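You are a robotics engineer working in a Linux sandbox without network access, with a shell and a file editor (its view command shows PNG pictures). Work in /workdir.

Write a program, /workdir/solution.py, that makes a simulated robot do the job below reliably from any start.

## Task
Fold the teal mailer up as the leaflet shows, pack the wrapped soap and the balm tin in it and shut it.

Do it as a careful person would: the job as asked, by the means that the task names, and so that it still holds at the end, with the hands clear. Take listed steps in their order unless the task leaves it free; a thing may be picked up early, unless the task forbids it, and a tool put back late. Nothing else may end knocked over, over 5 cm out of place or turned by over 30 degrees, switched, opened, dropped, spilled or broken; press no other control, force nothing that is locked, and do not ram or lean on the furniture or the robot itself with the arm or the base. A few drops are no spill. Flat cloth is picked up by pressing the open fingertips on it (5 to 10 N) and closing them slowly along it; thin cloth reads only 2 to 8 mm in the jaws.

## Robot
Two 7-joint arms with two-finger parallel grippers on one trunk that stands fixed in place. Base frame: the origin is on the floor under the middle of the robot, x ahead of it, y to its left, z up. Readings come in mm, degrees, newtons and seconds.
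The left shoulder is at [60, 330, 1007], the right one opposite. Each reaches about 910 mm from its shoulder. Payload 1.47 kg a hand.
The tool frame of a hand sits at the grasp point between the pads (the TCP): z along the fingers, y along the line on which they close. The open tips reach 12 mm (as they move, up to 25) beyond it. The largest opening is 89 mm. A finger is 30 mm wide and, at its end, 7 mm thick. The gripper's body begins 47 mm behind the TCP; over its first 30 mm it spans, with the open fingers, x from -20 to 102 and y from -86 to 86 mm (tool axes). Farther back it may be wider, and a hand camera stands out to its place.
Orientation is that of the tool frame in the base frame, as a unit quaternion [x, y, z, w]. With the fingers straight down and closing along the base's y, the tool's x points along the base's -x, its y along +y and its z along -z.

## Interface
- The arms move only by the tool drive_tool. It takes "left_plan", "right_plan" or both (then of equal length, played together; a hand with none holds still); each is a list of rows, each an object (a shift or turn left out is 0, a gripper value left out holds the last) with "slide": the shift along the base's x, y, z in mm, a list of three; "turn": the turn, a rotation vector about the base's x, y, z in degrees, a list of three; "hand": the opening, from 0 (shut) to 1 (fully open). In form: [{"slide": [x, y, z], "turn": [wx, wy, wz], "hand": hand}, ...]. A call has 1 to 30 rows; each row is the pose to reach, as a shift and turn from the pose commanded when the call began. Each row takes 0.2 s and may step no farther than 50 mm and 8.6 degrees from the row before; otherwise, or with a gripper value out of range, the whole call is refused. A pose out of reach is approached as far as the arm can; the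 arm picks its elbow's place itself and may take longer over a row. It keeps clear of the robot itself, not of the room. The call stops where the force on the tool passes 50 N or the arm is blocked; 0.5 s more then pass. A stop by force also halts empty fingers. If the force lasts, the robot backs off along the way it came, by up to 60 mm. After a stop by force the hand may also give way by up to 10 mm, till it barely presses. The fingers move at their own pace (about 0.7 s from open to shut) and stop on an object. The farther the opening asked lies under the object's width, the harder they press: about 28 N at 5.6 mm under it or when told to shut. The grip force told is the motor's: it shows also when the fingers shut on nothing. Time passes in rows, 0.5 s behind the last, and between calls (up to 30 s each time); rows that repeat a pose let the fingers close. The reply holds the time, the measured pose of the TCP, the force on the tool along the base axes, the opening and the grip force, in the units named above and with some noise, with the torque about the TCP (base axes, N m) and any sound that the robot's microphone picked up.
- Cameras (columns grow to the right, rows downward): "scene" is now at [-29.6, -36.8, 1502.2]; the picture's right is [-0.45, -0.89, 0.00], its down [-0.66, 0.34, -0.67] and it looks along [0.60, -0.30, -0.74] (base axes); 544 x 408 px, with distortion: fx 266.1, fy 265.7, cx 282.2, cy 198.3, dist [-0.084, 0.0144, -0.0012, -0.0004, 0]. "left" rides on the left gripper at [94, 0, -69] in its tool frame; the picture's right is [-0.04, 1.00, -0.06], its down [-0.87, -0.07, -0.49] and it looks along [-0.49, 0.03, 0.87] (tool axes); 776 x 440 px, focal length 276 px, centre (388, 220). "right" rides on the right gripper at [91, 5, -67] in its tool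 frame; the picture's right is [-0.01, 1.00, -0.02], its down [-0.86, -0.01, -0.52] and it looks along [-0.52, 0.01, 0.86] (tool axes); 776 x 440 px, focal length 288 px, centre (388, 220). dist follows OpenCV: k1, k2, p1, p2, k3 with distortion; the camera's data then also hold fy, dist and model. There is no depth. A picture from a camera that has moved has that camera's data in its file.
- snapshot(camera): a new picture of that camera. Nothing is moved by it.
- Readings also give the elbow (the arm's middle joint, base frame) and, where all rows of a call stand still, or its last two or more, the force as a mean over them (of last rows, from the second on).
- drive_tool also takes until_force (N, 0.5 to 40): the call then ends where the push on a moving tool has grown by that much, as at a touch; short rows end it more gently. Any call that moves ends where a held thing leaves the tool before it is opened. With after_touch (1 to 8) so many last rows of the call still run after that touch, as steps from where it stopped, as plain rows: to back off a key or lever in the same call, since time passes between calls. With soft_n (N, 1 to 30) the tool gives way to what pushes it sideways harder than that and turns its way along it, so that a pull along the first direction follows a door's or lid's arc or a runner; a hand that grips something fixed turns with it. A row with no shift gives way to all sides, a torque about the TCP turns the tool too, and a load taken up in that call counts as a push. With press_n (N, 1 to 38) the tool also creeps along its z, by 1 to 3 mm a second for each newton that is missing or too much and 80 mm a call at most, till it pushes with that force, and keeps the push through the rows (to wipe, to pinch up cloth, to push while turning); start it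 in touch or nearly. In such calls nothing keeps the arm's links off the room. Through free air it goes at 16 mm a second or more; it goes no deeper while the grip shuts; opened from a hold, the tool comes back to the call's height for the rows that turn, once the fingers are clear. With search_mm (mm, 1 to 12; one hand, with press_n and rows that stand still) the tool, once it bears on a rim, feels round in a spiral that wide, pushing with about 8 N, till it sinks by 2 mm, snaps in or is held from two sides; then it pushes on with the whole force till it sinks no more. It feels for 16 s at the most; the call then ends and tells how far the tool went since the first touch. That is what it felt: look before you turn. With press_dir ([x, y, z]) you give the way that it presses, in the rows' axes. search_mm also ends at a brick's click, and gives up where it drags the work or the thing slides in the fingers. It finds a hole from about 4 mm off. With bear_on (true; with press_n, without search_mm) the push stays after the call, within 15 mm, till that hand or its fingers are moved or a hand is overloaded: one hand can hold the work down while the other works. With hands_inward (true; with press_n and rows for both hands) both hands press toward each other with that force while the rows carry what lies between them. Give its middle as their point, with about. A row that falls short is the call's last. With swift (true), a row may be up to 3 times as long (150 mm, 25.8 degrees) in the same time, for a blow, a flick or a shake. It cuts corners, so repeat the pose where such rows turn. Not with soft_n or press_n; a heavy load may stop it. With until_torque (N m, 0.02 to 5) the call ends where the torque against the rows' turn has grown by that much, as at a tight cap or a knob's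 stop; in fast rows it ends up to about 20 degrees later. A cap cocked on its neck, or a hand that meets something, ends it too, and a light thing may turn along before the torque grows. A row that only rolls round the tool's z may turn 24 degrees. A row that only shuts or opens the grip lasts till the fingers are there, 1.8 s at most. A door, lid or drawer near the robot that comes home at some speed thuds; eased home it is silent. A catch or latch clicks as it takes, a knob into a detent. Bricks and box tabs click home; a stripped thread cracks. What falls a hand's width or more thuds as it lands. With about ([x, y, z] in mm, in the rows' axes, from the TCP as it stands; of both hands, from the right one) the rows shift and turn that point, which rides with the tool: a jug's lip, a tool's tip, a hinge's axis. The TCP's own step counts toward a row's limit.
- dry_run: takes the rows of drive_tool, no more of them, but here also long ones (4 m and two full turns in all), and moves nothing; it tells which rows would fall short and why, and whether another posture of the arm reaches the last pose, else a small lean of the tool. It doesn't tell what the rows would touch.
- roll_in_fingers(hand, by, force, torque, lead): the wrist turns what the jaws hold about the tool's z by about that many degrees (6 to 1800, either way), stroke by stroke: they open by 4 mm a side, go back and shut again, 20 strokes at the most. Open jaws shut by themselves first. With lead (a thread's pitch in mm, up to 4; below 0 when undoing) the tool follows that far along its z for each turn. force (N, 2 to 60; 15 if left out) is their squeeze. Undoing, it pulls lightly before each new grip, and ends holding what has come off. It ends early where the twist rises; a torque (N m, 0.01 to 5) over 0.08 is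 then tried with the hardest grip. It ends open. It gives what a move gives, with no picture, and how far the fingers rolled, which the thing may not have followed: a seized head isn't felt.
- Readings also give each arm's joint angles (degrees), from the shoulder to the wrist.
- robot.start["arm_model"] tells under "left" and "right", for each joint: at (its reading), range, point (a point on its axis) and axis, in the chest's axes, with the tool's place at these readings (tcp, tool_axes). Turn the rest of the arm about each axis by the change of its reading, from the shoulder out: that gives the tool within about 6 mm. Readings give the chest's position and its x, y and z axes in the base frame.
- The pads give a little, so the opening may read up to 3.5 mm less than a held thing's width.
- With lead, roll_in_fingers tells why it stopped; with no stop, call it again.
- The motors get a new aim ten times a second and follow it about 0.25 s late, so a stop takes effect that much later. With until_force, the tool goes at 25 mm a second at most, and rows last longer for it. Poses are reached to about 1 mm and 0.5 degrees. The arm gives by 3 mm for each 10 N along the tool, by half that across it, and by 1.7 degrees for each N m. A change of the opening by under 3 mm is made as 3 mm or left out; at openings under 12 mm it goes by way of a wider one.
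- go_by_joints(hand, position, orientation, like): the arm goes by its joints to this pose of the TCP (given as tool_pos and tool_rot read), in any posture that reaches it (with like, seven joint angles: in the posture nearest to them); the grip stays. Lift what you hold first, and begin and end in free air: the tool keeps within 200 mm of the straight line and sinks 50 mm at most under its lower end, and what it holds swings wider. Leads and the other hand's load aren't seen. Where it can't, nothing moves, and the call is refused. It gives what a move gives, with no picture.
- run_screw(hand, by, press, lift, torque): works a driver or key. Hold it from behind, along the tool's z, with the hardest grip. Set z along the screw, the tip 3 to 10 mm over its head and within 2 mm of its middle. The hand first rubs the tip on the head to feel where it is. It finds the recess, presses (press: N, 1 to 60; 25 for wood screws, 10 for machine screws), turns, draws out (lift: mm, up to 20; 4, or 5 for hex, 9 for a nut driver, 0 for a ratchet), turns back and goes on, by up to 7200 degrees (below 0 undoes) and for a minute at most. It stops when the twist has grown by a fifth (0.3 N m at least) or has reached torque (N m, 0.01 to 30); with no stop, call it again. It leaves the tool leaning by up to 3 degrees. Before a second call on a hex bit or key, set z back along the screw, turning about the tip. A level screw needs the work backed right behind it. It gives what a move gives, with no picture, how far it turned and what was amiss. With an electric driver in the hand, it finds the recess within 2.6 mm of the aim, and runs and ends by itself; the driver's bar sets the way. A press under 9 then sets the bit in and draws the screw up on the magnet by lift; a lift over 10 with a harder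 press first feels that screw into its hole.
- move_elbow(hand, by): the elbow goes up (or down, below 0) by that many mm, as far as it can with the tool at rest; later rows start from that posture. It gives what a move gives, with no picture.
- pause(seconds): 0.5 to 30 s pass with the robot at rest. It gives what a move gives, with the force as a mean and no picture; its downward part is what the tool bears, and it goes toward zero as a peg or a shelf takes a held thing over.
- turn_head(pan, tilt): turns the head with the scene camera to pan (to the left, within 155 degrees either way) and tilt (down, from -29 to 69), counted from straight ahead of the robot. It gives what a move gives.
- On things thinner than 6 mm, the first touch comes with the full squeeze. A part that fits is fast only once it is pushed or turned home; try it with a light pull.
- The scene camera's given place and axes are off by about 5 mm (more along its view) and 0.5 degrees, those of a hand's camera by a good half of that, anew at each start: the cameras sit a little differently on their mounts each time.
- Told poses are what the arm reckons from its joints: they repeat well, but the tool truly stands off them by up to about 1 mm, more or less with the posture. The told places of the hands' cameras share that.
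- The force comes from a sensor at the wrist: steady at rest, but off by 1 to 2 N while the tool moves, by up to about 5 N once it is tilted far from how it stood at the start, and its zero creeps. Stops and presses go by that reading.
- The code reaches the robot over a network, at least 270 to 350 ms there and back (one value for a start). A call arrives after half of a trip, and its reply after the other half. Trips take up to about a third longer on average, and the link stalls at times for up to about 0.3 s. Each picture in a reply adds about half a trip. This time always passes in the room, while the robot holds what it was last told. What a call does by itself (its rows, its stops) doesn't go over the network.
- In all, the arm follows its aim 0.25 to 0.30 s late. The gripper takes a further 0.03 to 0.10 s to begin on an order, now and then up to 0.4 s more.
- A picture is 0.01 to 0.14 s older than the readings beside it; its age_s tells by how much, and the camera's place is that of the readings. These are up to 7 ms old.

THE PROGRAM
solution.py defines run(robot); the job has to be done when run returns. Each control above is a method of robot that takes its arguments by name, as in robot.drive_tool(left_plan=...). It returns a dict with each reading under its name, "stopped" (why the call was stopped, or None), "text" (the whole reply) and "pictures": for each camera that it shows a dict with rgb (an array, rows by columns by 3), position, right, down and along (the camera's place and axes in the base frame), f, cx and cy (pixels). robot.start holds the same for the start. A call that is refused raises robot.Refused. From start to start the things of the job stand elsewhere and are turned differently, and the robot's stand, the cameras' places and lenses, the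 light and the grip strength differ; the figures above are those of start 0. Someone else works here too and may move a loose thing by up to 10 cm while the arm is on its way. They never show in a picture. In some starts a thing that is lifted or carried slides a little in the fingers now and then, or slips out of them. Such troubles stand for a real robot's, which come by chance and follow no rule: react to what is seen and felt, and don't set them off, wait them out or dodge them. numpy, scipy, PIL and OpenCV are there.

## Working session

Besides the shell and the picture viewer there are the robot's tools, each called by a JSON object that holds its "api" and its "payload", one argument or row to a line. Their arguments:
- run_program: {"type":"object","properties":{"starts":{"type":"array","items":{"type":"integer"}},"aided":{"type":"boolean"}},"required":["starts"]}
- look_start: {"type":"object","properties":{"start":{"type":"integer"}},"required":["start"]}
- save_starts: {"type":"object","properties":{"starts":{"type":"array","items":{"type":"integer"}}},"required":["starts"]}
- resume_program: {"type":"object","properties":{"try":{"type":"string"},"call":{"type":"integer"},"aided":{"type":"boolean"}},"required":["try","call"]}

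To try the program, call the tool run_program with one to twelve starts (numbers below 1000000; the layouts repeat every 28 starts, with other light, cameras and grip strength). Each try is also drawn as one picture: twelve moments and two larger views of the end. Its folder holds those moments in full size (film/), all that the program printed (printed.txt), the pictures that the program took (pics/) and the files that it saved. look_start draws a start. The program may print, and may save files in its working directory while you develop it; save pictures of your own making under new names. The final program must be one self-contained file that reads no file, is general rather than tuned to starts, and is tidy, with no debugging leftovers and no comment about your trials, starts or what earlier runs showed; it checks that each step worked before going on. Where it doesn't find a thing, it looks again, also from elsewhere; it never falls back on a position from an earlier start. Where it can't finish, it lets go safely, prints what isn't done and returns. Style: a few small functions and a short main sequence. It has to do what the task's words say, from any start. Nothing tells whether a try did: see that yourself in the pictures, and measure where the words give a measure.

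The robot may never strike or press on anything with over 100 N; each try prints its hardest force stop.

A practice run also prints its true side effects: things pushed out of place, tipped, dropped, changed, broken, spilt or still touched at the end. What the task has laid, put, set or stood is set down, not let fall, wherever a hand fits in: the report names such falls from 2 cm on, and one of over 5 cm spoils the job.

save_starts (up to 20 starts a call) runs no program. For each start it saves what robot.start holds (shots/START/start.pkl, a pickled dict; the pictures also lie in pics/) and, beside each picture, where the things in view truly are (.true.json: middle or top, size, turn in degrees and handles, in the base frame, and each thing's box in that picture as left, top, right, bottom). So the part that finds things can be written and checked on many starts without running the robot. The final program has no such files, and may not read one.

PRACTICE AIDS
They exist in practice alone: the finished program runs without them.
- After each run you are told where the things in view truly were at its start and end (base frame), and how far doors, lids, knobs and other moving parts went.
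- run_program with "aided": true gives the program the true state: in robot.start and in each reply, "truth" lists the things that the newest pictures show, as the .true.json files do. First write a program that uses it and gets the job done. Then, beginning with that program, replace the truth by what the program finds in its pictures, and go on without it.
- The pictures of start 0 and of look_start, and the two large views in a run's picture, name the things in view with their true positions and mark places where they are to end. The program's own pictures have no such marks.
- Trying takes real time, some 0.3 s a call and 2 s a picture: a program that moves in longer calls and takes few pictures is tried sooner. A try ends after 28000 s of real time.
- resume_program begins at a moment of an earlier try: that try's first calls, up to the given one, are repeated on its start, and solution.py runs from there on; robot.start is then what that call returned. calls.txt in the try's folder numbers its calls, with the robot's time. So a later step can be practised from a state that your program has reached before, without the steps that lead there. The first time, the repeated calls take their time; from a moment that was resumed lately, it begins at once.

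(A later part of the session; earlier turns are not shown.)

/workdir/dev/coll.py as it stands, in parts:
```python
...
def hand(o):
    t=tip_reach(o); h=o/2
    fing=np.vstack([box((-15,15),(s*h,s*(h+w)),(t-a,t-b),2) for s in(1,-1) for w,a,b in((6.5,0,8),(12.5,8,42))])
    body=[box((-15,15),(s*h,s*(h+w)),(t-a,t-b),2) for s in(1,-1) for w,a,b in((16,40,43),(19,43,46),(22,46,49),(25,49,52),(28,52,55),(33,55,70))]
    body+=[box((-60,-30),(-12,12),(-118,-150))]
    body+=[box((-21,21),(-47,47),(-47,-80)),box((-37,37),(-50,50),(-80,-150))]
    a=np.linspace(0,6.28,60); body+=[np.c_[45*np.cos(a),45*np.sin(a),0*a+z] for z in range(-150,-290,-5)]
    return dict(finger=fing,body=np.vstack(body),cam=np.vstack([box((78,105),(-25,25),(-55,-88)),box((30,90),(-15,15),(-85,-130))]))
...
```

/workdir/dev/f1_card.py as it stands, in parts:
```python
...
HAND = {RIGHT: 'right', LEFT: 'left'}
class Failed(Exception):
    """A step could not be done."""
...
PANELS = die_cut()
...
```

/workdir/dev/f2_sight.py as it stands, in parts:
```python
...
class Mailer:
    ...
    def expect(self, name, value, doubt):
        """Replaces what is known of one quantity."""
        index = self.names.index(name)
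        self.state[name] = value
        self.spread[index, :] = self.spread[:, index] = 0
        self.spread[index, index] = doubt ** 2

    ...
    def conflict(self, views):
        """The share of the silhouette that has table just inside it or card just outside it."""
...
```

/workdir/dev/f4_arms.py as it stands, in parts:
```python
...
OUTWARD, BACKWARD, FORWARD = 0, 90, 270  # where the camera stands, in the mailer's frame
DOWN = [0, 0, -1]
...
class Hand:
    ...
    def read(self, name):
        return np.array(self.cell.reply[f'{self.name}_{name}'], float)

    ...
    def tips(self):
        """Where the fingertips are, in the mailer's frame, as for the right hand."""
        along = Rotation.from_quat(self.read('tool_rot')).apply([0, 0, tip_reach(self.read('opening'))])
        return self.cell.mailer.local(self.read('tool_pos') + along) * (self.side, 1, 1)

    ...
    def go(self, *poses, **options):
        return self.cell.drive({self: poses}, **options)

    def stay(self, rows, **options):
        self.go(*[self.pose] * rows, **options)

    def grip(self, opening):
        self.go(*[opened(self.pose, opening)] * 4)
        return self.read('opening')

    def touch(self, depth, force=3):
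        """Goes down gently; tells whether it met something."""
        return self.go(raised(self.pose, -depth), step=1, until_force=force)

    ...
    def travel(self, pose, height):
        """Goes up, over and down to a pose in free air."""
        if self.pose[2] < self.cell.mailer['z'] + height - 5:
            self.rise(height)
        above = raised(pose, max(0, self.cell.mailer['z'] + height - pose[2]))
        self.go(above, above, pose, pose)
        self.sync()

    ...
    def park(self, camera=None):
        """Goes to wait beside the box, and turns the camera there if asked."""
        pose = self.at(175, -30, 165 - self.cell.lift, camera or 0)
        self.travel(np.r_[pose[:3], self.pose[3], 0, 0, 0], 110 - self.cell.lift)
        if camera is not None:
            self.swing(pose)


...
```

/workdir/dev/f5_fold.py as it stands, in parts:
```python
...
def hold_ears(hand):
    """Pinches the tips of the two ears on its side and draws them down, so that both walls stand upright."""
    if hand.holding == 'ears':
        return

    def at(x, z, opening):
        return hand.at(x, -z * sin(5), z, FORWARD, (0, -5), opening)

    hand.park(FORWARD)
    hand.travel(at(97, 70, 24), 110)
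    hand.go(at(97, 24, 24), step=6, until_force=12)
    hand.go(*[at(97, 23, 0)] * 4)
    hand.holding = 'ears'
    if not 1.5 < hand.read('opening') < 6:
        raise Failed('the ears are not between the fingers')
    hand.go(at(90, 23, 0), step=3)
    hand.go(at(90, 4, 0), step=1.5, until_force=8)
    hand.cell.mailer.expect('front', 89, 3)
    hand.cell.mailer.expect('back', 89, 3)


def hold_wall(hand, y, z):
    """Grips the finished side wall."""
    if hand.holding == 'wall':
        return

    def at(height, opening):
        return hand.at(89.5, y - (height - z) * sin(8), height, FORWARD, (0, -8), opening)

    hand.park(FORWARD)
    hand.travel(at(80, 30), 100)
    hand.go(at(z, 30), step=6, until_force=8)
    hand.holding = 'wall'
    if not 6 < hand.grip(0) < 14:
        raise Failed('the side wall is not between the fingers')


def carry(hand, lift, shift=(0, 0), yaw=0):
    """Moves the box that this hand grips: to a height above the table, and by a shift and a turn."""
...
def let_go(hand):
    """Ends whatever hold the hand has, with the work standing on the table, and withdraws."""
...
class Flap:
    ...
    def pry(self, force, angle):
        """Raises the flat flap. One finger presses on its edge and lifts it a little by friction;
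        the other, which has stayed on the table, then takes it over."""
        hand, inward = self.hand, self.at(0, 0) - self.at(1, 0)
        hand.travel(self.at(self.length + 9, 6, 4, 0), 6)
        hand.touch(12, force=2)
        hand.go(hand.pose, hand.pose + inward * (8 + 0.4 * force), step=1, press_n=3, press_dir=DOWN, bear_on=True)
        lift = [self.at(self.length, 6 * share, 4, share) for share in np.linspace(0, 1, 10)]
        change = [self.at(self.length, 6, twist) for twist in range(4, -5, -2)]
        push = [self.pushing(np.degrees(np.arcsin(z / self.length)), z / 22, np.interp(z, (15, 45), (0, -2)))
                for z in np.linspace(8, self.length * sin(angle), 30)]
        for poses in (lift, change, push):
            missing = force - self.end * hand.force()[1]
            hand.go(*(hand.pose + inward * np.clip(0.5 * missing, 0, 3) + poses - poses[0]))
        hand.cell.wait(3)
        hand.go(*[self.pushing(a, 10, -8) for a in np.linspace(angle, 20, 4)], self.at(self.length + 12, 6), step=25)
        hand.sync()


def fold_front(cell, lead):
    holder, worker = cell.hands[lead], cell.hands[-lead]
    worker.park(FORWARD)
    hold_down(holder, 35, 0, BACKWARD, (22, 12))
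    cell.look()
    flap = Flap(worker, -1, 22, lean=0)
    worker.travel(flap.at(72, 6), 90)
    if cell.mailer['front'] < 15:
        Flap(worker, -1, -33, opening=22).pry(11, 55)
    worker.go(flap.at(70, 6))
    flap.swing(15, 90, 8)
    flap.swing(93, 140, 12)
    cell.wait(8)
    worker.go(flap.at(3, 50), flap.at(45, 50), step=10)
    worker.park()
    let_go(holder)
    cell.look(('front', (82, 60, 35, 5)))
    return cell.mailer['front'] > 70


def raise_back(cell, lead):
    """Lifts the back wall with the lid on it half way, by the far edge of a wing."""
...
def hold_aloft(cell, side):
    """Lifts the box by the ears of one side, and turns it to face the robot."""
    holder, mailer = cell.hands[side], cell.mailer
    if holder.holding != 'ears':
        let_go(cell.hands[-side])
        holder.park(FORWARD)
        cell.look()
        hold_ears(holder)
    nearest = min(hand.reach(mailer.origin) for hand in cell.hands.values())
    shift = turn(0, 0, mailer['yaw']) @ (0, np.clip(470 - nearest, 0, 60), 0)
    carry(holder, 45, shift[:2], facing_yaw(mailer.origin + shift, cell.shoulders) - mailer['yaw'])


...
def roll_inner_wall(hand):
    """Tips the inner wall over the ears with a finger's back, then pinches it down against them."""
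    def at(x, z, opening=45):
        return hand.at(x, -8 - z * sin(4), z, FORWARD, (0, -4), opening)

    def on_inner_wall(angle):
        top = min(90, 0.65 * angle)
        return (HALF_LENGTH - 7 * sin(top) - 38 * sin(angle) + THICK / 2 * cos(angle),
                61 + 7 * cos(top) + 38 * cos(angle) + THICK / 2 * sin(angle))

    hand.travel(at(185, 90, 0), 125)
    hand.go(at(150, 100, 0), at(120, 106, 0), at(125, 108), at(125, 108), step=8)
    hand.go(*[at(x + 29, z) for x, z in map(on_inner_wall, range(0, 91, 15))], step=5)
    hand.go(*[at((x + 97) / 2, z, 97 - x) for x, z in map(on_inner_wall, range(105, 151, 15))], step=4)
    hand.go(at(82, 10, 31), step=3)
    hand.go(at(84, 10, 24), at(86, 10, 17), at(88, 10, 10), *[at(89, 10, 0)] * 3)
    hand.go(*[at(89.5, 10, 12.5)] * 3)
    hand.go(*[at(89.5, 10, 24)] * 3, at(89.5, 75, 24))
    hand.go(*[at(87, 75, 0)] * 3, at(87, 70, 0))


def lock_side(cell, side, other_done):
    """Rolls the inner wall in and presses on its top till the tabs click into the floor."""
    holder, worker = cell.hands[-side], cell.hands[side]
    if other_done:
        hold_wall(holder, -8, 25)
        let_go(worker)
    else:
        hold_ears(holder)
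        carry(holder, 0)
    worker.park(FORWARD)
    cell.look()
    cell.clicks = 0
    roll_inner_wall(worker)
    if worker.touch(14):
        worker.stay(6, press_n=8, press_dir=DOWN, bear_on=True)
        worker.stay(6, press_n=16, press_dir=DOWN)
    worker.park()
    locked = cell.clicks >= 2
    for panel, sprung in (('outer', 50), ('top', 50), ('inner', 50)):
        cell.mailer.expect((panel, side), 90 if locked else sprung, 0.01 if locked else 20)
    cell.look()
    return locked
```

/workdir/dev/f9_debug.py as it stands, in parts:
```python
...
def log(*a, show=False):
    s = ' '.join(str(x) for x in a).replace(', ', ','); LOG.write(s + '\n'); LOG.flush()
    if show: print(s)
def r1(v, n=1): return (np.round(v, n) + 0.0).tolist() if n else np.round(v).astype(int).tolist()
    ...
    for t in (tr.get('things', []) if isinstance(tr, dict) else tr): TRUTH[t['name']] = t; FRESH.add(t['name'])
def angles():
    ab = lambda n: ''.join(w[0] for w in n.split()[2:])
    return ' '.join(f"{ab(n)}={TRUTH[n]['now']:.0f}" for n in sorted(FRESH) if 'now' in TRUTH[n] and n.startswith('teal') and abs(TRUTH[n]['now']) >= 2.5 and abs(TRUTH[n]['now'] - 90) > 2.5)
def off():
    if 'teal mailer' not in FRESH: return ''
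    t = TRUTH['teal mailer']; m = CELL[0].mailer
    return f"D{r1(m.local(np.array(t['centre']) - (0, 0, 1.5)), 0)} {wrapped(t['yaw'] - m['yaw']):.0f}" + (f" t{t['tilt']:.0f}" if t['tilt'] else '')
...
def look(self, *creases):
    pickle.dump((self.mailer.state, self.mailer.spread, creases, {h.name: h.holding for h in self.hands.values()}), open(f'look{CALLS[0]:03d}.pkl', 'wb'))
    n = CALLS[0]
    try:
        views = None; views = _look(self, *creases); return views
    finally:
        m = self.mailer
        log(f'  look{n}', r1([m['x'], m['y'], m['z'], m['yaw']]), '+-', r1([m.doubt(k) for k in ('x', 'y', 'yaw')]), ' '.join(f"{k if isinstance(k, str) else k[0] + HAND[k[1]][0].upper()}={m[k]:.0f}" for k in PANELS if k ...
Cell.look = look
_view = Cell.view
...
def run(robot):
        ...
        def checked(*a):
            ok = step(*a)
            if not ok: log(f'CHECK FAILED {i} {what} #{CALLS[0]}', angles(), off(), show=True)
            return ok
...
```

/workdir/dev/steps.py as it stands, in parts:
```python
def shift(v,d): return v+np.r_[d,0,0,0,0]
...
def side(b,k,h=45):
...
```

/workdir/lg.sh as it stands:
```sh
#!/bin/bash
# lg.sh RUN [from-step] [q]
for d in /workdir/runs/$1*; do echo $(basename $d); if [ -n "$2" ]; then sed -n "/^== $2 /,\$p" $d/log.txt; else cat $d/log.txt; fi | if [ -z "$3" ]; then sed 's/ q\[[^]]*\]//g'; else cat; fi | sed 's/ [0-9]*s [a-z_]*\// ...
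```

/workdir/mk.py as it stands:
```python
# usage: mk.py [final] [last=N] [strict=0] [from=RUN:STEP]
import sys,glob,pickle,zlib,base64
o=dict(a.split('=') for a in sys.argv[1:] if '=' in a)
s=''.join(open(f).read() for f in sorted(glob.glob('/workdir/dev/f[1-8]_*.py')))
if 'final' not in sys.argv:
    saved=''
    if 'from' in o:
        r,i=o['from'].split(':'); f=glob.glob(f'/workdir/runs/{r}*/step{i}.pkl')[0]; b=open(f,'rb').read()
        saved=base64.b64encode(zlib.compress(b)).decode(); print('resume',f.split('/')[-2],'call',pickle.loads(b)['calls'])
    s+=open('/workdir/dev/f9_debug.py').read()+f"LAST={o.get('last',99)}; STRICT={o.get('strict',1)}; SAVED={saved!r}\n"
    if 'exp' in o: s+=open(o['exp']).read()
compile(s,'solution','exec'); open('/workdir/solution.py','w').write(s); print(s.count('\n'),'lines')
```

```bash
cd /workdir && ./lg.sh 070
```

```text
070_start21
== 4 raise the back wall call 77
#83 touch:635 r[15.7,14.6,5.6] F[-0.2,0.2,1.0] o0 fw=79 D[0,0,-1] -0
#84 hold_down:859 r[15.7,17.3,4.0] F[0.4,-1.0,30.9] o0 fw=79 D[-1,3,-1] -0
#85 hold_down:860 r[15.7,17.2,4.0] F[0.4,-2.4,32.5] o0 fw=79 D[-1,3,-1] -0
  look85 [591.3,124.3,734.2,-57.8] +- [0.3,0.3,0.1] front=79 c0.03 | fw=79 D[-1,0,-1] -0
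#88 raise_back:992 l[104.1,236.2,7.2] F[-0.3,-0.2,0.2] o0 H[1,-2,32] fw=79 D[-1,0,-1] -0
#90 touch:635 l[103.9,233.8,0.4] F[-0.4,0.5,1.2] o22 H[0,-2,33] fw=79 D[-1,0,-1] -0
#91 pry:952 l[104.6,227.4,0.5] F[-1.0,6.5,1.9] o22 H[0,-2,33] fw=79 D[-1,0,-1] -0
#92 pry:959 l[105.4,226.7,5.1] F[-0.4,5.5,1.5] o22 H[1,-3,33] fw=79 D[-1,0,-1] -0
#93 pry:959 l[106.1,225.0,5.1] F[1.4,4.0,2.6] o22 H[0,-3,33] fw=79 D[-1,0,-1] -0
#94 pry:959 l[106.1,182.7,102.1] F[1.0,5.9,3.1] o22 H[0,-2,33] bw=32 fw=79 llw=15 l=14 D[-1,0,-1] -0
#95 pry:960 H[0,-3,33] H[1,6,3] bw=32 fw=79 llw=15 l=14 D[-1,0,-1] -0
#96 pry:961 l[102.7,232.2,5.6] F[0.8,-2.7,6.1] o22 H[1,-2,32] bw=12 fw=79 llw=4 D[-1,0,-1] -0
#97 swing:944 l[104.9,76.7,135.4] F[0.6,1.2,-0.1] o0 H[1,-3,33] bw=82 fw=79 llw=9 l=9 D[-1,0,-1] -0
#98 raise_back:996 H[1,-3,33] bw=82 fw=79 llw=9 l=8 D[-1,0,-1] -0
#99 raise_back:997 l[190.1,220.1,107.8] F[-0.5,-0.1,0.2] o0 H[0,-2,32] bw=40 fw=79 llw=4 D[-1,0,-1] -0
  look100 [591.3,124.5,734.2,-57.7] +- [0.3,0.3,0.1] front=79 back=41 lid=2 c0.11 | bw=40 fw=79 D[-1,0,-1] -0
== 5 fold the back wall call 104
#110 touch:635 r[185.2,0.7,4.5] F[0.2,-0.1,1.4] o0 bw=39 fw=79 D[0,-8,-1] -0
#111 hold_down:859 r[185.6,4.5,2.8] F[-0.8,-4.6,32.1] o0 bw=39 fw=79 D[1,-5,-1] -0
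#112 hold_down:860 r[185.6,4.5,2.8] F[-0.8,-4.7,32.1] o0 bw=39 fw=79 D[1,-5,-1] -0
  look112 [587.8,120.9,734.2,-57.7] +- [0.3,0.3,0.1] front=79 back=39 lid=0 c0.13 | bw=39 fw=79 D[0,0,-1] -0
#115 fold_back:1010 l[104.7,231.1,50.9] F[-0.4,-0.3,0.0] o0 H[-1,-5,32] bw=39 fw=79 llw=4 D[0,0,-1] -0
#116 swing:944 l[104.0,9.1,105.7] F[-0.3,0.5,1.2] o0 H[-1,-4,32] llw=8 l=6 D[0,0,-1] -0
#117 swing:944 l[103.2,-27.6,71.6] F[0.1,2.5,1.7] o0 H[-1,-5,32] llw=11 l=12 D[0,0,-1] -0
#118 fold_back:1013 H[-1,-4,32] H[-1,0,2] lbe=-5 llw=10 l=10 rbe=-5 D[0,0,-1] 1
#119 fold_back:1014 l[189.8,140.3,108.5] F[-0.4,-0.3,0.1] o0 H[-1,-5,32] bw=80 fw=79 llw=4 D[0,0,-1] 1
  look120 [587.7,121.0,734.2,-57.6] +- [0.3,0.3,0.1] front=79 back=80 lid=2 c0.09 | bw=80 llw=4 D[0,0,-1] -0
== 6 turn in the left ears call 122
  look124 [587.4,122.0,734.2,-57.5] +- [0.3,0.3,0.1] front=79 back=80 lid=2 c0.08 | bw=80 llw=4 D[1,0,-1] -1
#127 fold_ear:1027 l[135.7,87.7,29.6] F[-0.4,-0.3,0.2] o0 H[-1,-4,32] bw=80 llw=4 D[1,0,-1] -1
#128 fold_ear:1029 l[105.2,26.3,30.7] F[0.8,0.1,0.1] o0 H[-1,-4,32] lbe=86 llw=4 D[1,-1,0] 0
#129 fold_ear:1030 l[75.2,30.0,30.9] F[0.4,-0.7,0.7] o0 H[-1,-4,32] bw=77 fw=79 lbe=133 llw=4 D[1,-1,-1] 0
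#130 fold_ear:1031 H[-1,-4,32] bw=77 fw=79 lbe=133 llw=4 D[1,-1,-1] 0
#131 fold_ear:1032 l[174.2,10.5,75.8] F[-0.4,-0.5,0.3] o0 H[-1,-4,32] bw=76 lbe=77 llw=4 D[1,-1,-1] 0
#132 fold_ear:1027 l[136.2,-87.5,31.1] F[-0.4,-0.1,0.1] o0 H[-1,-4,32] fw=79 lbe=77 llw=4 D[1,-1,-1] 0
#133 fold_ear:1029 l[105.5,-26.4,29.9] F[0.5,-0.6,0.2] o0 H[-1,-4,32] lbe=77 lfe=87 llw=4 D[1,-1,-1] 0
#134 fold_ear:1030 l[75.4,-28.9,30.3] F[0.1,0.0,0.2] o0 H[-1,-4,32] bw=76 fw=78 lbe=77 lfe=135 llw=4 D[1,-1,-1] 0
#135 fold_ear:1031 H[-1,-4,32] bw=76 fw=78 lbe=77 lfe=134 llw=4 D[1,-1,-1] 0
#136 fold_ear:1032 l[175.2,-10.2,74.7] F[-0.5,-0.1,0.4] o0 H[-1,-4,32] bw=76 lbe=77 lfe=78 llw=4 D[1,-1,-1] 0
  look136 [587.3,121.4,734.2,-57.4] +- [0.3,0.3,0.1] front=79 back=78 lid=0 front earL=82 back earL=80 c0.18 | bw=76 lbe=77 lfe=78 llw=4 D[0,0,-1] 0
== 7 turn in the right ears call 140
  look144 [583.4,119.2,734.2,-58.2] +- [0.2,0.2,0.1] front=79 back=76 lid=1 front earL=81 back earL=80 c0.08 | lbe=77 lfe=78 llw=4 D[1,0,-1] 0
#151 hold_ears:873 l[97.1,-1.5,24.0] F[-0.6,0.1,0.1] o24 bw=76 fw=78 lbe=77 lfe=78 llw=4 D[1,0,-1] 0
#152 hold_ears:874 l[95.9,-1.1,24.7] F[-1.3,1.0,3.3] o3 bw=75 fw=76 lbe=86 lfe=86 llw=4 D[-4,-1,-1] -1
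#153 hold_ears:878 l[90.6,-1.6,24.7] F[0.8,0.3,3.8] o3 bw=75 fw=76 llw=4 D[-2,0,-1] 0
#154 hold_ears:879 l[90.1,-2.0,24.8] F[-0.2,-1.0,1.9] o3 bw=75 fw=76 llw=4 D[-2,0,-1] 0
#155 carry:905 l[83.4,32.7,69.4] F[-0.6,0.0,-0.4] o3 bw=75 fw=76 llw=4 D[-1,1,43] -22
  look157 [583.0,119.5,779.2,-80.0] +- [0.2,0.3,0.1] front=78 back=75 lid=1 front earL=79 back earL=80 c0.08 | bw=75 fw=76 llw=4 D[0,1,-1] 0
#161 fold_ear:1027 r[137.2,87.9,29.3] F[0.4,-0.5,-0.1] o0 H[-1,0,0] bw=75 fw=76 D[-1,0,-2] -1
#162 fold_ear:1029 r[104.2,26.6,30.2] F[1.4,0.0,-0.1] o0 H[0,0,0] fw=76 rbe=94 D[0,-4,-1] -3 t1
#163 fold_ear:1030 r[73.8,29.4,29.9] F[1.2,-0.5,-0.4] o0 H[0,1,0] bw=75 fw=76 rbe=129 D[-1,1,-1] 0
#164 fold_ear:1031 H[0,0,0] bw=75 fw=76 rbe=128 D[-1,1,-1] 1
#165 fold_ear:1032 r[174.6,10.4,75.2] F[0.4,-0.4,-0.3] o0 H[0,0,0] bw=75 fw=76 rbe=74 D[-1,1,-1] 0
#166 fold_ear:1027 r[135.3,-88.0,29.8] F[0.1,-0.4,-0.2] o0 H[-1,0,0] bw=75 fw=76 rbe=74 D[-1,1,-1] 0
#167 fold_ear:1029 r[105.3,-25.6,30.1] F[1.6,-0.8,0.1] o0 H[1,1,0] bw=75 fw=76 lbe=96 lfe=93 rbe=74 rfe=85 D[-5,8,-1] 5
#168 fold_ear:1030 r[74.8,-28.2,30.7] F[1.2,0.2,-0.4] o0 H[0,0,0] bw=74 fw=76 rbe=74 rfe=134 D[-3,0,-1] 0 t1
#169 fold_ear:1031 H[0,0,0] bw=74 fw=76 rbe=74 rfe=134 D[-2,0,-2] -1 t1
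#170 fold_ear:1032 r[174.4,-9.9,75.7] F[-0.2,-0.1,-0.2] o0 H[-1,0,0] bw=74 fw=76 rbe=74 rfe=78 D[-2,0,-2] 0 t1
  look170 [582.4,119.7,779.2,-80.3] +- [0.2,0.3,0.1] front=79 back=74 lid=2 front earR=81 back earR=76 front earL=79 back earL=80 c0.07 | bw=74 fw=76 rbe=74 rfe=78 D[0,1,-2] 0
== 8 raise the right outer wall call 174
#175 carry:905 l[89.1,-0.3,24.3] F[-0.7,0.3,-0.1] o3 bw=74 fw=76 rfe=78 D[-1,0,-2] -1 t1
  look177 [580.9,119.4,779.2,-81.2] +- [0.2,0.3,0.1] front=78 back=74 lid=1 front earR=81 back earR=75 front earL=79 back earL=86 c0.14 | bw=74 fw=76 llw=4 rfe=78 D[0,1,-2] 0 
#182 raise_side:1075 r[227.7,-8.4,-10.2] F[2.0,0.2,-0.3] o0 H[1,0,0] bw=74 fw=76 llw=4 rfe=78 D[-1,1,-2] 0 t1
#183 raise_side:1076 r[167.0,-8.5,89.1] F[2.1,0.2,1.3] o0 H[1,0,-2] bw=74 fw=76 llw=4 rfe=78 riw=11 row=47 rwt=12 D[-4,1,-4] 0 t2
#184 raise_side:1076 r[75.5,-8.3,96.6] F[1.6,-0.2,2.3] o0 H[0,1,-2] llw=4 rbe=93 rfe=94 riw=14 rwt=20 D[-2,0,-5] -1 t2
#185 raise_side:1077 H[1,0,2] H[1,1,-2] llw=4 rbe=93 rfe=94 riw=14 rwt=20 D[-1,0,-5] -1 t2
#186 raise_side:1078 r[219.1,-7.5,93.9] F[0.3,0.1,0.0] o0 H[-1,0,0] bw=74 fw=76 llw=4 row=50 rwt=8 D[0,0,-2] -1 t1
  look187 [580.8,118.4,779.2,-81.8] +- [0.2,0.3,0.1] front=75 back=76 lid=-0 front earR=79 back earR=75 outerR=47 topR=15 innerR=-2 front earL=79 back earL=89 c0.18 | bw=74 fw
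== 9 raise the left outer wall call 190
#191 carry:905 l[89.9,0.1,-19.1] F[-0.7,0.1,2.1] o3 bw=74 fw=76 llw=4 rwt=8 D[0,1,-45] -0 t1
#192 grip:630 l[89.8,-0.4,24.8] F[-0.5,0.4,0.5] o22 bw=74 fw=76 lbe=78 lfe=78 llw=4 rwt=8 D[0,1,-1] -0
  look196 [582.4,118.6,734.2,-81.5] +- [0.2,0.2,0.1] front=78 back=75 lid=1 front earR=77 back earR=75 outerR=47 topR=15 innerR=-2 front earL=78 back earL=86 c0.09 | lbe=77 lf
#203 hold_ears:873 r[97.0,-1.9,24.0] F[0.4,0.2,-0.1] o24 bw=74 fw=76 lbe=77 lfe=78 llw=4 rbe=74 rfe=78 row=39 rwt=8 D[0,0,-1] -1
#204 hold_ears:874 r[96.9,-2.1,23.7] F[-1.1,0.1,2.2] o4 bw=73 fw=75 lbe=77 lfe=78 llw=4 rbe=84 rfe=86 row=40 rwt=8 D[4,-5,-1] 2
#205 hold_ears:878 r[91.6,-1.6,24.0] F[0.9,0.8,2.4] o3 bw=73 fw=75 lbe=77 lfe=78 llw=4 row=40 rwt=8 D[1,-3,-1] 1
#206 hold_ears:879 r[89.8,-2.3,23.9] F[0.3,-0.5,1.4] o3 bw=73 fw=75 lbe=77 lfe=78 llw=4 row=40 rwt=8 D[0,-2,-1] 1
#207 carry:905 r[90.1,-1.3,69.2] F[0.0,0.1,-0.7] o3 bw=73 fw=75 lfe=78 llw=4 row=40 rwt=8 D[0,-2,44] 1
  look209 [579.9,117.2,779.2,-79.7] +- [0.2,0.3,0.1] front=89 back=78 lid=-4 front earR=77 back earR=75 outerR=38 topR=14 innerR=-3 front earL=78 back earL=85 c0.11 | bw=73 fw
#214 raise_side:1075 l[227.1,-7.6,-10.6] F[1.8,0.6,0.7] o0 H[3,0,-1] bw=73 fw=75 lfe=78 row=40 rwt=8 D[2,1,-2] -0 t1
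#215 raise_side:1076 l[166.5,-7.4,88.7] F[1.4,0.5,2.4] o0 H[3,0,-2] bw=73 fw=75 lfe=78 liw=12 low=46 lwt=13 row=40 rwt=8 D[3,1,-4] -0 t2
#216 raise_side:1076 l[74.7,-7.3,96.1] F[0.6,-0.1,2.3] o0 H[2,1,-2] fw=75 lbe=97 lfe=98 liw=14 llw=4 lwt=20 row=40 rwt=8 D[0,1,-4] -0 t1
#217 raise_side:1077 H[1,0,-2] H[0,0,2] fw=75 lbe=97 lfe=98 liw=13 llw=4 lwt=20 row=40 rwt=8 D[0,1,-4] -0 t1
#218 raise_side:1078 l[218.6,-7.5,92.7] F[-0.7,0.5,0.6] o0 H[0,0,-1] bw=73 fw=75 low=50 lwt=8 row=40 rwt=8 D[-1,0,-2] -0
  look219 [580.2,117.4,779.2,-80.1] +- [0.2,0.5,0.1] front=90 back=77 lid=-4 front earR=77 back earR=75 outerR=38 topR=14 innerR=-2 front earL=78 back earL=84 outerL=47 topL=1
== 10 lock the left inner wall call 222
#223 carry:905 r[89.0,-0.6,-20.9] F[0.3,0.4,-0.5] o3 bw=73 fw=75 llw=4 lwt=8 row=40 rwt=8 D[0,1,-46] 0
  look225 [580.9,118.1,734.2,-80.3] +- [0.2,0.4,0.1] front=90 back=74 lid=-2 front earR=77 back earR=78 outerR=37 topR=14 innerR=-3 front earL=78 back earL=83 outerL=47 topL=1
#230 roll_inner_wall:1095 l[125.1,-15.6,107.8] F[-0.4,0.7,0.5] o45 H[1,0,0] fw=75 liw=3 llw=4 low=86 lwt=10 row=40 rwt=8 D[0,-1,-1] 0
#231 roll_inner_wall:1096 l[77.2,-12.8,67.7] F[0.1,-0.3,3.6] o46 H[1,0,0] fw=75 lbe=102 lfe=101 liw=29 llw=4 lwt=56 row=40 rwt=8 D[1,0,-1] -1
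#232 roll_inner_wall:1097 l[76.7,-9.4,41.7] F[-0.5,-6.9,22.1] o35 H[0,3,-1] fw=75 lbe=95 lfe=95 liw=102 lwt=34 row=40 rwt=8 D[0,2,-1] -2
#233 roll_inner_wall:1098 l[73.0,-7.9,26.5] F[-5.1,-7.5,24.2] o51 H[0,2,0] bw=73 fw=75 liw=108 lwt=32 row=40 rwt=8 D[-1,2,-1] -2
#234 roll_inner_wall:1099 l[76.4,-6.7,26.6] F[-11.2,-3.7,21.1] o51 H[-2,2,0] bw=73 fw=75 liw=110 lwt=32 rfe=87 row=40 rwt=8 D[-3,3,0] -2
#235 roll_inner_wall:1100 l[77.5,-6.3,26.4] F[-12.2,-2.8,20.4] o50 H[-3,2,0] bw=73 fw=75 liw=110 lwt=32 rbe=86 rfe=86 row=40 rwt=8 D[-4,3,0] -2
#236 roll_inner_wall:1101 l[90.3,-13.5,74.8] F[-0.4,0.2,0.8] o23 H[0,0,0] fw=75 lbe=79 lfe=80 liw=74 llw=4 low=62 lwt=30 rbe=87 rfe=87 row=40 rwt=8 D[-1,-2,-1] 0
  !#236 lock_side/roll_inner_wall:1101 stopped in row 6 (left hand): the held thing left the tool; the commanded pose is now the measured one
#237 roll_inner_wall:1101 l[89.3,-13.6,75.1] F[-0.3,0.4,1.0] o23 H[0,0,0] fw=75 lbe=79 lfe=80 liw=74 llw=4 low=62 lwt=30 rbe=87 row=40 rwt=8 D[-1,-2,-1] 1
#238 roll_inner_wall:1102 l[86.7,-13.0,70.1] F[-0.7,0.8,1.0] o0 H[0,0,0] fw=75 lbe=77 lfe=78 liw=80 llw=4 low=53 lwt=32 row=40 rwt=8 D[-1,-2,-1] 1
#239 touch:635 l[86.6,-13.3,69.2] F[-0.5,0.6,1.7] o0 H[0,0,0] fw=75 lbe=77 lfe=78 liw=80 llw=4 low=53 lwt=33 row=40 rwt=8 D[-1,-2,-1] 1
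#240 lock_side:1119 l[85.8,-13.0,68.5] F[-0.9,-1.9,7.7] o0 H[0,1,0] fw=75 lbe=78 lfe=78 liw=80 llw=4 low=54 lwt=33 row=40 rwt=8 D[-1,-2,-1] 1
#241 lock_side:1120 l[83.7,-13.0,67.9] F[-1.6,-5.1,15.6] o0 H[0,1,-1] fw=75 lbe=83 lfe=79 liw=82 llw=4 low=56 lwt=31 row=40 rwt=8 D[-1,-2,-1] 1
  look243 [580.0,118.6,734.2,-79.7] +- [0.2,0.4,0.1] front=90 back=74 lid=0 front earR=77 back earR=84 outerR=38 topR=14 innerR=-3 front earL=78 back earL=83 outerL=52 topL=41
CHECK FAILED 10 lock the left inner wall #246 bw=73 fw=75 liw=65 llw=4 lwt=28 row=40 rwt=8 D[0,0,-1] -0
END 10 #246 bw=73 fw=75 liw=65 llw=4 lwt=28 row=40 rwt=8 D[0,0,-1] -0
```

```bash
cd /workdir && for f in $(grep -l " at ears " runs/*/printed.txt); do echo $f; grep -A5 " at ears " $f | sed 's/ q\[[^]]*\]//g; s/ M\[.*//' | cut -c1-130; done
```

```text
runs/041_start16/printed.txt
396.0 at ears l[98.3,0.5,17.3] F[-0.1,0.1,0.5] o22 bw=76 fw=79 lbe=78 lfe=82 rbe=80 riw=1 rlw=1 rwt=11
397.6 pinch l[95.9,0.5,18.7] F[-2.1,0.0,3.9] o4 bw=75 fw=78 lbe=86 lfe=86 rbe=79 riw=1 rlw=1 rwt=11
402.3 down l[89.3,2.8,6.9] F[3.9,-1.7,12.9] o4 bw=87 fw=91 lbe=92 lfe=92 l=4 riw=1 rlw=1 rwt=11
406.2 hold l[89.5,2.9,5.8] F[2.3,-2.2,25.1] o3 bw=89 fw=92 lbe=92 lfe=92 l=2 riw=1 rlw=1 rwt=11
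406.2 look bw=89 fw=92 lbe=92 lfe=92 l=2 riw=1 rlw=1 rwt=11
   ! the right forearm leant on something, up to 27 N | stopped in row 3 (right hand): the arm was blocked (forearm on something o
```

```bash
cd /workdir && python3 - <<'E'
s=open('dev/f5_fold.py').read()
s=s.replace('''    hand.go(at(90, 4, 0), step=1.5, until_force=8)
    hand.cell.mailer.expect('front', 89, 3)
    hand.cell.mailer.expect('back', 89, 3)
''','').replace("Pinches the tips of the two ears on its side and draws them down, so that both walls stand upright.","Pinches the tips of the two ears on its side.")
s=s.replace('''        carry(holder, 0)
    worker.park(FORWARD)
    cell.look()
''','''        carry(holder, 0)
        holder.stay(15, press_n=16, press_dir=DOWN, bear_on=True)  # this draws both walls upright
    worker.park(FORWARD)
    cell.look(('front', (89,)), ('back', (89,)))
''')
s=s.replace("    carry(holder, 45, shift[:2]","    carry(holder, 45)\n    carry(holder, 45, shift[:2]")
s=s.replace("self.at(self.length + 12, 6), step=25)","self.at(self.length + 12, 10), step=25)")
open('dev/f5_fold.py','w').write(s)
s=open('dev/f9_debug.py').read()
s=s.replace('''def angles():
    ab = lambda n: ''.join(w[0] for w in n.split()[2:])
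    return ' '.join(f"{ab(n)}={TRUTH[n]['now']:.0f}" for n in sorted(FRESH) if 'now' in TRUTH[n] and n.startswith('teal') and abs(TRUTH[n]['now']) >= 2.5 and abs(TRUTH[n]['now'] - 90) > 2.5)
''','''SAID = {}
def angles(every=False):
    ab = lambda n: ''.join(w[0] for w in n.split()[2:])
    if every: return ' '.join(f"{ab(n)}={t['now']:.0f}" for n, t in sorted(TRUTH.items()) if 'now' in t and n.startswith('teal') and abs(t['now']) > 2)
    new = {n: TRUTH[n]['now'] for n in sorted(FRESH) if 'now' in TRUTH[n] and n.startswith('teal') and abs(TRUTH[n]['now'] - SAID.get(n, 0)) >= 2}
    SAID.update(new); return ' '.join(f'{ab(n)}={v:.0f}' for n, v in new.items())
TN = {'front': 'front wall', 'back': 'back wall', 'lid': 'lid', 'tuck': 'tuck flap', 'outer': 'outer wall', 'top': 'wall top', 'inner': 'inner wall', 'wing': 'lid wing'}
def wrong():
    m = CELL[0].mailer; out = []
    for k in PANELS:
        n = 'teal mailer ' + (TN.get(k, k) if isinstance(k, str) else HAND[k[1]] + ' ' + TN.get(k[0], k[0]))
        if n in FRESH and abs(TRUTH[n]['now'] - m[k]) > 7: out.append(f"{''.join(w[0] for w in n.split()[2:])}:{m[k]:.0f}/{TRUTH[n]['now']:.0f}")
    return ' '.join(out)
''')
a=s.index("        log(f'  look{n}'"); b=s.index("Cell.look = look")
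s=s[:a]+'''        log(f'  look{n}', r1([m['x'], m['y'], m['z'], m['yaw']]), wrong(), f'c{m.conflict(views):.2f}' if views else 'LOST', '|', angles(), off())
'''+s[b:]
s=s.replace("angles(), off(), show=True)","angles(True), off(), show=True)")
open('dev/f9_debug.py','w').write(s)
E
python3 mk.py from=070_start21:10
```

```text
resume 070_start21 call 222
1260 lines
```

```bash
cd /workdir && sed -n '75,79p;220,224p' runs/070_start21/calls.txt; wc -l runs/070_start21/calls.txt
```

```text
75 174.5 s snapshot
76 175.0 s snapshot
77 176.5 s pause
78 178.1 s drive_tool
79 179.5 s go_by_joints
220 524.4 s snapshot
221 525.0 s snapshot
222 525.4 s snapshot
223 528.9 s drive_tool
224 530.6 s drive_tool
246 runs/070_start21/calls.txt
```

{"api": "resume_program", "payload": {
  "try": "070_start21",
  "call": 222,
  "aided": true
}}

```text
start 21: the program ran to its end; ended at 580 s after 27 calls; force stops 0; side effects: gift box left side is still touched; gift box left inner is still touched; gift box right inner is still touched; picture: runs/071_start21/film.png
truly, at the start (base frame, mm): teal mailer middle [562.0, 138.0, 735.0], turned -34.0 degrees; wrapped soap middle [809.0, -56.0, 743.0], turned 170.0 degrees; teal mailer inside top [564.0, 141.0, 737.0], turned -34.0 degrees; balm tin middle [606.0, -74.0, 742.0], turned -16.0 degrees; teal mailer left wall top middle [433.0, 225.0, 735.0], turned to 0.0 degrees (shut 90.0, open 0.0); teal mailer left inner wall middle [406.0, 244.0, 735.0], turned to 0.0 degrees (shut 90.0, open 0.0); teal mailer left outer wall middle [460.0, 207.0, 735.0], turned to -0.0 degrees (shut 90.0, open 0.0); teal mailer left front ear middle [420.0, 132.0, 735.0], turned to -0.0 degrees (shut 90.0, open 0.0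); teal mailer left back ear middle [515.0, 273.0, 735.0], turned to 0.0 degrees (shut 90.0, open 0.0); teal mailer front wall middle [514.0, 67.0, 735.0], turned to 0.0 degrees (shut 90.0, open 0.0); teal mailer back wall middle [611.0, 209.0, 735.0], turned to -0.0 degrees (shut 90.0, open 0.0); teal mailer left lid wing middle [573.0, 338.0, 735.0], turned to 0.0 degrees (shut 90.0, open 0.0); teal mailer right front ear middle [610.0, 3.0, 735.0], turned to -0.0 degrees (shut 90.0, open 0.0); scrap tin middle [407.0, 440.0, 748.0], turned -82.0 degrees; teal mailer lid middle [658.0, 279.0, 735.0], turned to -0.0 degrees (shut 90.0, open 0.0); teal mailer right outer wall middle [664.0, 69.0, 735.0], turned to -0.0 degrees (shut 90.0, open 0.0)
truly, at the end (base frame, mm): teal mailer middle [549.0, 200.0, 873.0], turned -80.0 degrees; wrapped soap middle [809.0, -56.0, 743.0], turned 170.0 degrees; teal mailer inside top [553.0, 201.0, 874.0], turned -80.0 degrees; balm tin middle [584.0, -87.0, 742.0], turned -16.0 degrees; teal mailer left wall top middle [535.0, 289.0, 933.0], turned to 58.9 degrees (shut 90.0, open 0.0); teal mailer left inner wall middle [535.0, 286.0, 906.0], turned to 120.6 degrees (shut 90.0, open 0.0); teal mailer left outer wall middle [534.0, 292.0, 902.0], turned to 90.4 degrees (shut 90.0, open 0.0); teal mailer left front ear middle [499.0, 283.0, 904.0], turned to 89.9 degrees (shut 90.0, open 0.0); teal mailer right inner wall middle [571.0, 72.0, 785.0], turned to 2.7 degrees (shut 90.0, open 0.0); teal mailer right wall top middle [569.0, 86.0, 814.0], turned to 3.6 degrees (shut 90.0, open 0.0); teal mailer front wall middle [491.0, 190.0, 903.0], turned to 82.9 degrees (shut 90.0, open 0.0); teal mailer right outer wall middle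 [567.0, 98.0, 845.0], turned to -69.5 degrees (shut 90.0, open 0.0); teal mailer back wall middle [610.0, 211.0, 901.0], turned to 81.1 degrees (shut 90.0, open 0.0); teal mailer lid middle [624.0, 214.0, 984.0], turned to 0.0 degrees (shut 90.0, open 0.0); teal mailer right back ear middle [607.0, 106.0, 903.0], turned to 59.6 degrees (shut 90.0, open 0.0); teal mailer right front ear middle [529.0, 90.0, 904.0], turned to 53.8 degrees (shut 90.0, open 0.0)
truly, parts that move: teal mailer left wall top turns from 90 (shut) to 0 (open) degrees: 0 at the start, 0 to 58.9 on the way, 58.9 at the end; teal mailer left inner wall turns from 90 (shut) to 0 (open) degrees: 0 at the start, 0 to 123.5 on the way, 120.6 at the end; teal mailer left outer wall turns from 90 (shut) to 0 (open) degrees: -0 at the start, -0.5 to 92.5 on the way, 90.4 at the end; teal mailer left front ear turns from 90 (shut) to 0 (open) degrees: -0 at the start, -1 to 134.7 on the way, 89.9 at the end; teal mailer left back ear turns from 90 (shut) to 0 (open) degrees: 0 at the start, -5 to 133.3 on the way, 89.9 at the end; teal mailer front wall turns from 90 (shut) to 0 (open) degrees: 0 at the start, 0 to 89.8 on the way, 82.9 at the end; teal mailer back wall turns from 90 (shut) to 0 (open) degrees: -0 at the start, -0 to 91.6 on the way, 81.1 at the end; teal mailer left lid wing turns from 90 (shut) to 0 (open) degrees: 0 at the start, -1.3 to 15.4 on the way, 4.1 at the end
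  !#235 lock_side/roll_inner_wall:1096 stopped in row 5 (left hand): the held thing left the tool; the commanded pose is now the measured one
  !#245 park/travel:646 stopped in row 5 (right hand): the held thing left the tool; the commanded pose is now the measured one
FAILED 10 lock the left inner wall #249 the mailer is not where or how it should be
END 10 #249 bw=81 fw=83 lbe=90 lfe=90 liw=121 llw=4 low=90 lwt=59 rbe=60 rfe=54 riw=3 row=-70 rwt=4 D[128,-112,137] 47 t1
```

```bash
cd /workdir && ./lg.sh 071
```

```text
071_start21
== 10 lock the left inner wall call 223
#224 carry:902 r[89.2,-1.0,-20.8] F[0.3,0.2,0.5] o3 bw=73 fw=75 llw=4 lwt=8 rbe=89 rfe=90 row=40 rwt=8 D[-1,0,-46] 0
#225 lock_side:1112 r[86.8,0.3,23.9] F[1.3,-5.7,15.3] o3 rfe=92 D[-1,2,-1] 0
  look227 [582.1,118.7,734.2,-80.3] fw:92/75 rfe:77/92 rbe:75/91 lwt:16/8 c0.11 |  D[0,0,-1] 0
#232 roll_inner_wall:1093 l[125.4,-15.5,107.5] F[-0.2,0.7,0.4] o45 H[1,-4,14] lfe=88 liw=3 low=86 lwt=11 D[0,0,-1] 0
#233 roll_inner_wall:1094 l[77.7,-13.0,67.6] F[0.0,-1.3,3.3] o46 H[1,-4,14] lbe=102 lfe=101 liw=30 low=92 lwt=55 D[0,1,-1] 0
#234 roll_inner_wall:1095 l[77.8,-9.5,42.4] F[-2.9,-1.2,12.4] o29 H[2,-4,17] lbe=96 lfe=95 liw=99 lwt=36 D[0,1,-1] -1
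#235 roll_inner_wall:1096 l[75.7,-7.6,27.3] F[0.3,-0.8,1.8] o37 H[1,-3,15] lbe=89 lfe=89 liw=110 low=89 lwt=33 D[0,2,-1] -1
  !#235 lock_side/roll_inner_wall:1096 stopped in row 5 (left hand): the held thing left the tool; the commanded pose is now the measured one
#236 roll_inner_wall:1096 l[76.1,-6.8,24.2] F[-3.5,-5.2,22.3] o36 H[1,-3,15]  D[0,2,-1] -1
#237 roll_inner_wall:1097 l[77.7,-6.5,21.6] F[-11.5,-2.7,17.1] o33 H[1,-2,14] liw=113 lwt=36 D[0,2,-1] -1
#238 roll_inner_wall:1098 l[79.4,-6.9,20.1] F[-10.9,-0.6,12.4] o30 H[0,-3,15] bw=76 fw=78 lwt=39 D[-1,2,-1] -1
#239 roll_inner_wall:1099 l[88.3,-14.8,70.5] F[-3.2,1.0,-6.6] o28 H[-1,-1,12] fw=83 rbe=79 rfe=80 D[-17,-2,27] 1 t15
#240 roll_inner_wall:1100 l[90.1,-12.4,69.2] F[4.7,0.7,-1.5] o24 H[2,-2,14] lwt=42 rbe=77 rfe=77 row=33 D[-17,-1,26] 0 t15
#241 touch:635 l[93.2,-11.9,63.2] F[1.2,0.8,-4.5] o20 H[2,0,13] fw=85 liw=117 lwt=47 row=29 D[-17,0,23] 0 t13
#242 lock_side:1118 l[97.9,-11.0,38.3] F[8.0,1.3,-3.2] o12 H[5,-1,14] liw=123 lwt=53 rbe=74 rfe=75 row=24 D[-13,-1,8] 0 t6
#243 lock_side:1119 l[98.0,-8.4,20.3] F[12.4,-6.0,17.3] o9 H[3,1,14] lwt=57 D[-9,0,-1] 0
  !#245 park/travel:646 stopped in row 5 (right hand): the held thing left the tool; the commanded pose is now the measured one
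  look246 [715.3,234.0,734.2,-127.3] fw:92/83 bw:71/81 rfe:77/54 rbe:75/60 row:41/-70 rwt:13/4 lfe:78/90 lbe:83/90 low:50/90 lwt:50/59 liw:50/121 LOST | rbe=60 rfe=54 D[128,-1
FAILED 10 lock the left inner wall #249 the mailer is not where or how it should be
END 10 #249 bw=81 fw=83 lbe=90 lfe=90 liw=121 llw=4 low=90 lwt=59 rbe=60 rfe=54 riw=3 row=-70 rwt=4 D[128,-112,137] 47 t1
```

```bash
cd /workdir && ls runs/071_start21/pics/*.png; python3 - <<'E'
import cv2,glob,numpy as np
f=sorted(glob.glob('/workdir/runs/071_start21/pics/*.png'))
g=[x for x in f if not x.split('/')[-1].startswith('000')][:3]
a,b,c=[cv2.imread(x) for x in g]
top=np.hstack([b,c]); s=cv2.resize(a[100:330,100:440],None,fx=2,fy=2)
bot=np.zeros((s.shape[0],top.shape[1],3),np.uint8); bot[:,:s.shape[1]]=s
fl=sorted(glob.glob('/workdir/runs/071_start21/film/*'))
print(fl)
im=cv2.imread(fl[2]); k=s.shape[0]/im.shape[0]; im=cv2.resize(im,None,fx=k,fy=k); bot[:,s.shape[1]:s.shape[1]+im.shape[1]]=im[:s.shape[0],:top.shape[1]-s.shape[1]]
cv2.imwrite('/tmp/v.png',np.vstack([top,bot]))
E
```

```text
runs/071_start21/pics/268_left.png
runs/071_start21/pics/274_scene.png
runs/071_start21/pics/275_right.png
runs/071_start21/pics/276_left.png
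runs/071_start21/pics/294_scene.png
runs/071_start21/pics/295_right.png
runs/071_start21/pics/296_left.pngTraceback (most recent call last):
  File "<stdin>", line 5, in <module>
    return _nx.concatenate(arrs, 1, dtype=dtype, casting=casting)
           ~~~~~~~~~~~~~~~^^^^^^^^^^^^^^^^^^^^^^^^^^^^^^^^^^^^^^^
ValueError: all the input array dimensions except for the concatenation axis must match exactly, but along dimension 0, the array at index 0 has size 408 and the array at index 1 has size 440
```

View /tmp/v.png

```text
The path /tmp/v.png does not exist. Please provide a valid path.
```

```bash
cd /workdir && cat > mont.py <<'E'
# mont.py COLS WIDTH file[:x0,y0,x1,y1] ... -> /tmp/v.png
import cv2,sys,numpy as np
n,w=int(sys.argv[1]),int(sys.argv[2]); ims=[]
for a in sys.argv[3:]:
    f,*c=a.split(':'); im=cv2.imread(f)
    if c: x0,y0,x1,y1=map(int,c[0].split(',')); im=im[y0:y1,x0:x1]
    ims.append(cv2.resize(im,(w,int(im.shape[0]*w/im.shape[1])),interpolation=cv2.INTER_AREA if im.shape[1]>w else cv2.INTER_CUBIC))
rows=[]
for i in range(0,len(ims),n):
    r=np.zeros((max(x.shape[0] for x in ims[i:i+n]),n*w,3),np.uint8)
    for j,x in enumerate(ims[i:i+n]): r[:x.shape[0],j*w:(j+1)*w]=x
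    rows.append(r)
cv2.imwrite('/tmp/v.png',np.vstack(rows))
E
R=runs/071_start21; ls $R/film; python3 mont.py 2 700 $R/pics/275_right.png $R/pics/276_left.png $R/pics/274_scene.png $(ls $R/film/* | sed -n 3p)
```

```text
00_174s.png
01_200s.png
02_224s.png
03_249s.png
04_279s.png
05_310s.png
06_368s.png
07_411s.png
08_458s.png
09_510s.png
10_566s.png
11_580s.png
```

View /tmp/v.png

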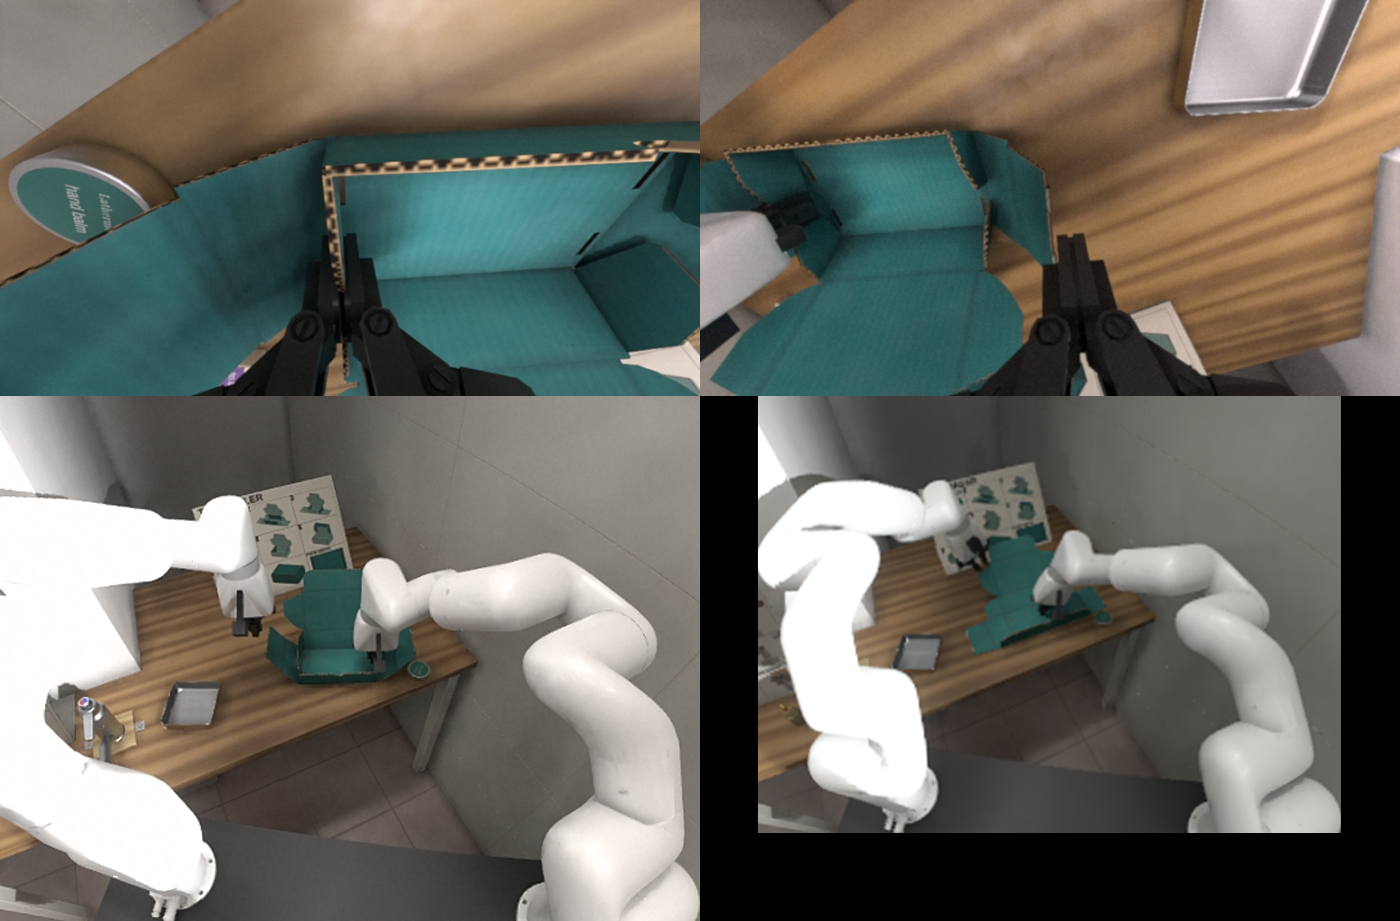

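```bash
cd /workdir && python3 - <<'E'
s=open('dev/f5_fold.py').read()
s=s.replace('''def hold_wall(hand, y, z):''','''def hold_upright(hand):
    """Sets a fingertip on each ear and draws them down and together, so that both walls stand upright."""
    def at(z, opening):
        return hand.at(98, 0, z, OUTWARD, opening=opening)

    hand.travel(at(66, 50), 120)
    if not hand.touch(16):
        raise Failed('no ears under the holding hand')
    hand.go(at(55, 50), at(51, 37), at(47, 24), at(43, 13), step=1)
    hand.holding = 'down'
    hand.stay(6, press_n=18, press_dir=DOWN, bear_on=True)
    if not 40 < hand.tips()[2] < 51:
        raise Failed('the walls do not come upright')


def hold_wall(hand, y, z):''')
s=s.replace('''        hold_ears(holder)
        carry(holder, 0)
        holder.stay(15, press_n=16, press_dir=DOWN, bear_on=True)  # this draws both walls upright
    worker.park(FORWARD)
''','''        let_go(holder)
        holder.park(OUTWARD)
        cell.look()
        hold_upright(holder)
    worker.park(FORWARD)
''')
s=s.replace('''        hold_wall(holder, -8, 25)
        let_go(worker)
''','''        let_go(worker)
        cell.look()
        hold_wall(holder, -8, 25)
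''')
s=s.replace('''    hand.go(*[at(89.5, 10, 12.5)] * 3)
''','''    if hand.read('opening') > 14:
        hand.grip(hand.read('opening') + 25)
        raise Failed('the inner wall does not lie against the ears')
    hand.go(*[at(89.5, 10, 12.5)] * 3)
''')
open('dev/f5_fold.py','w').write(s)
E
python3 mk.py from=070_start21:10
```

```text
resume 070_start21 call 222
1280 lines
```

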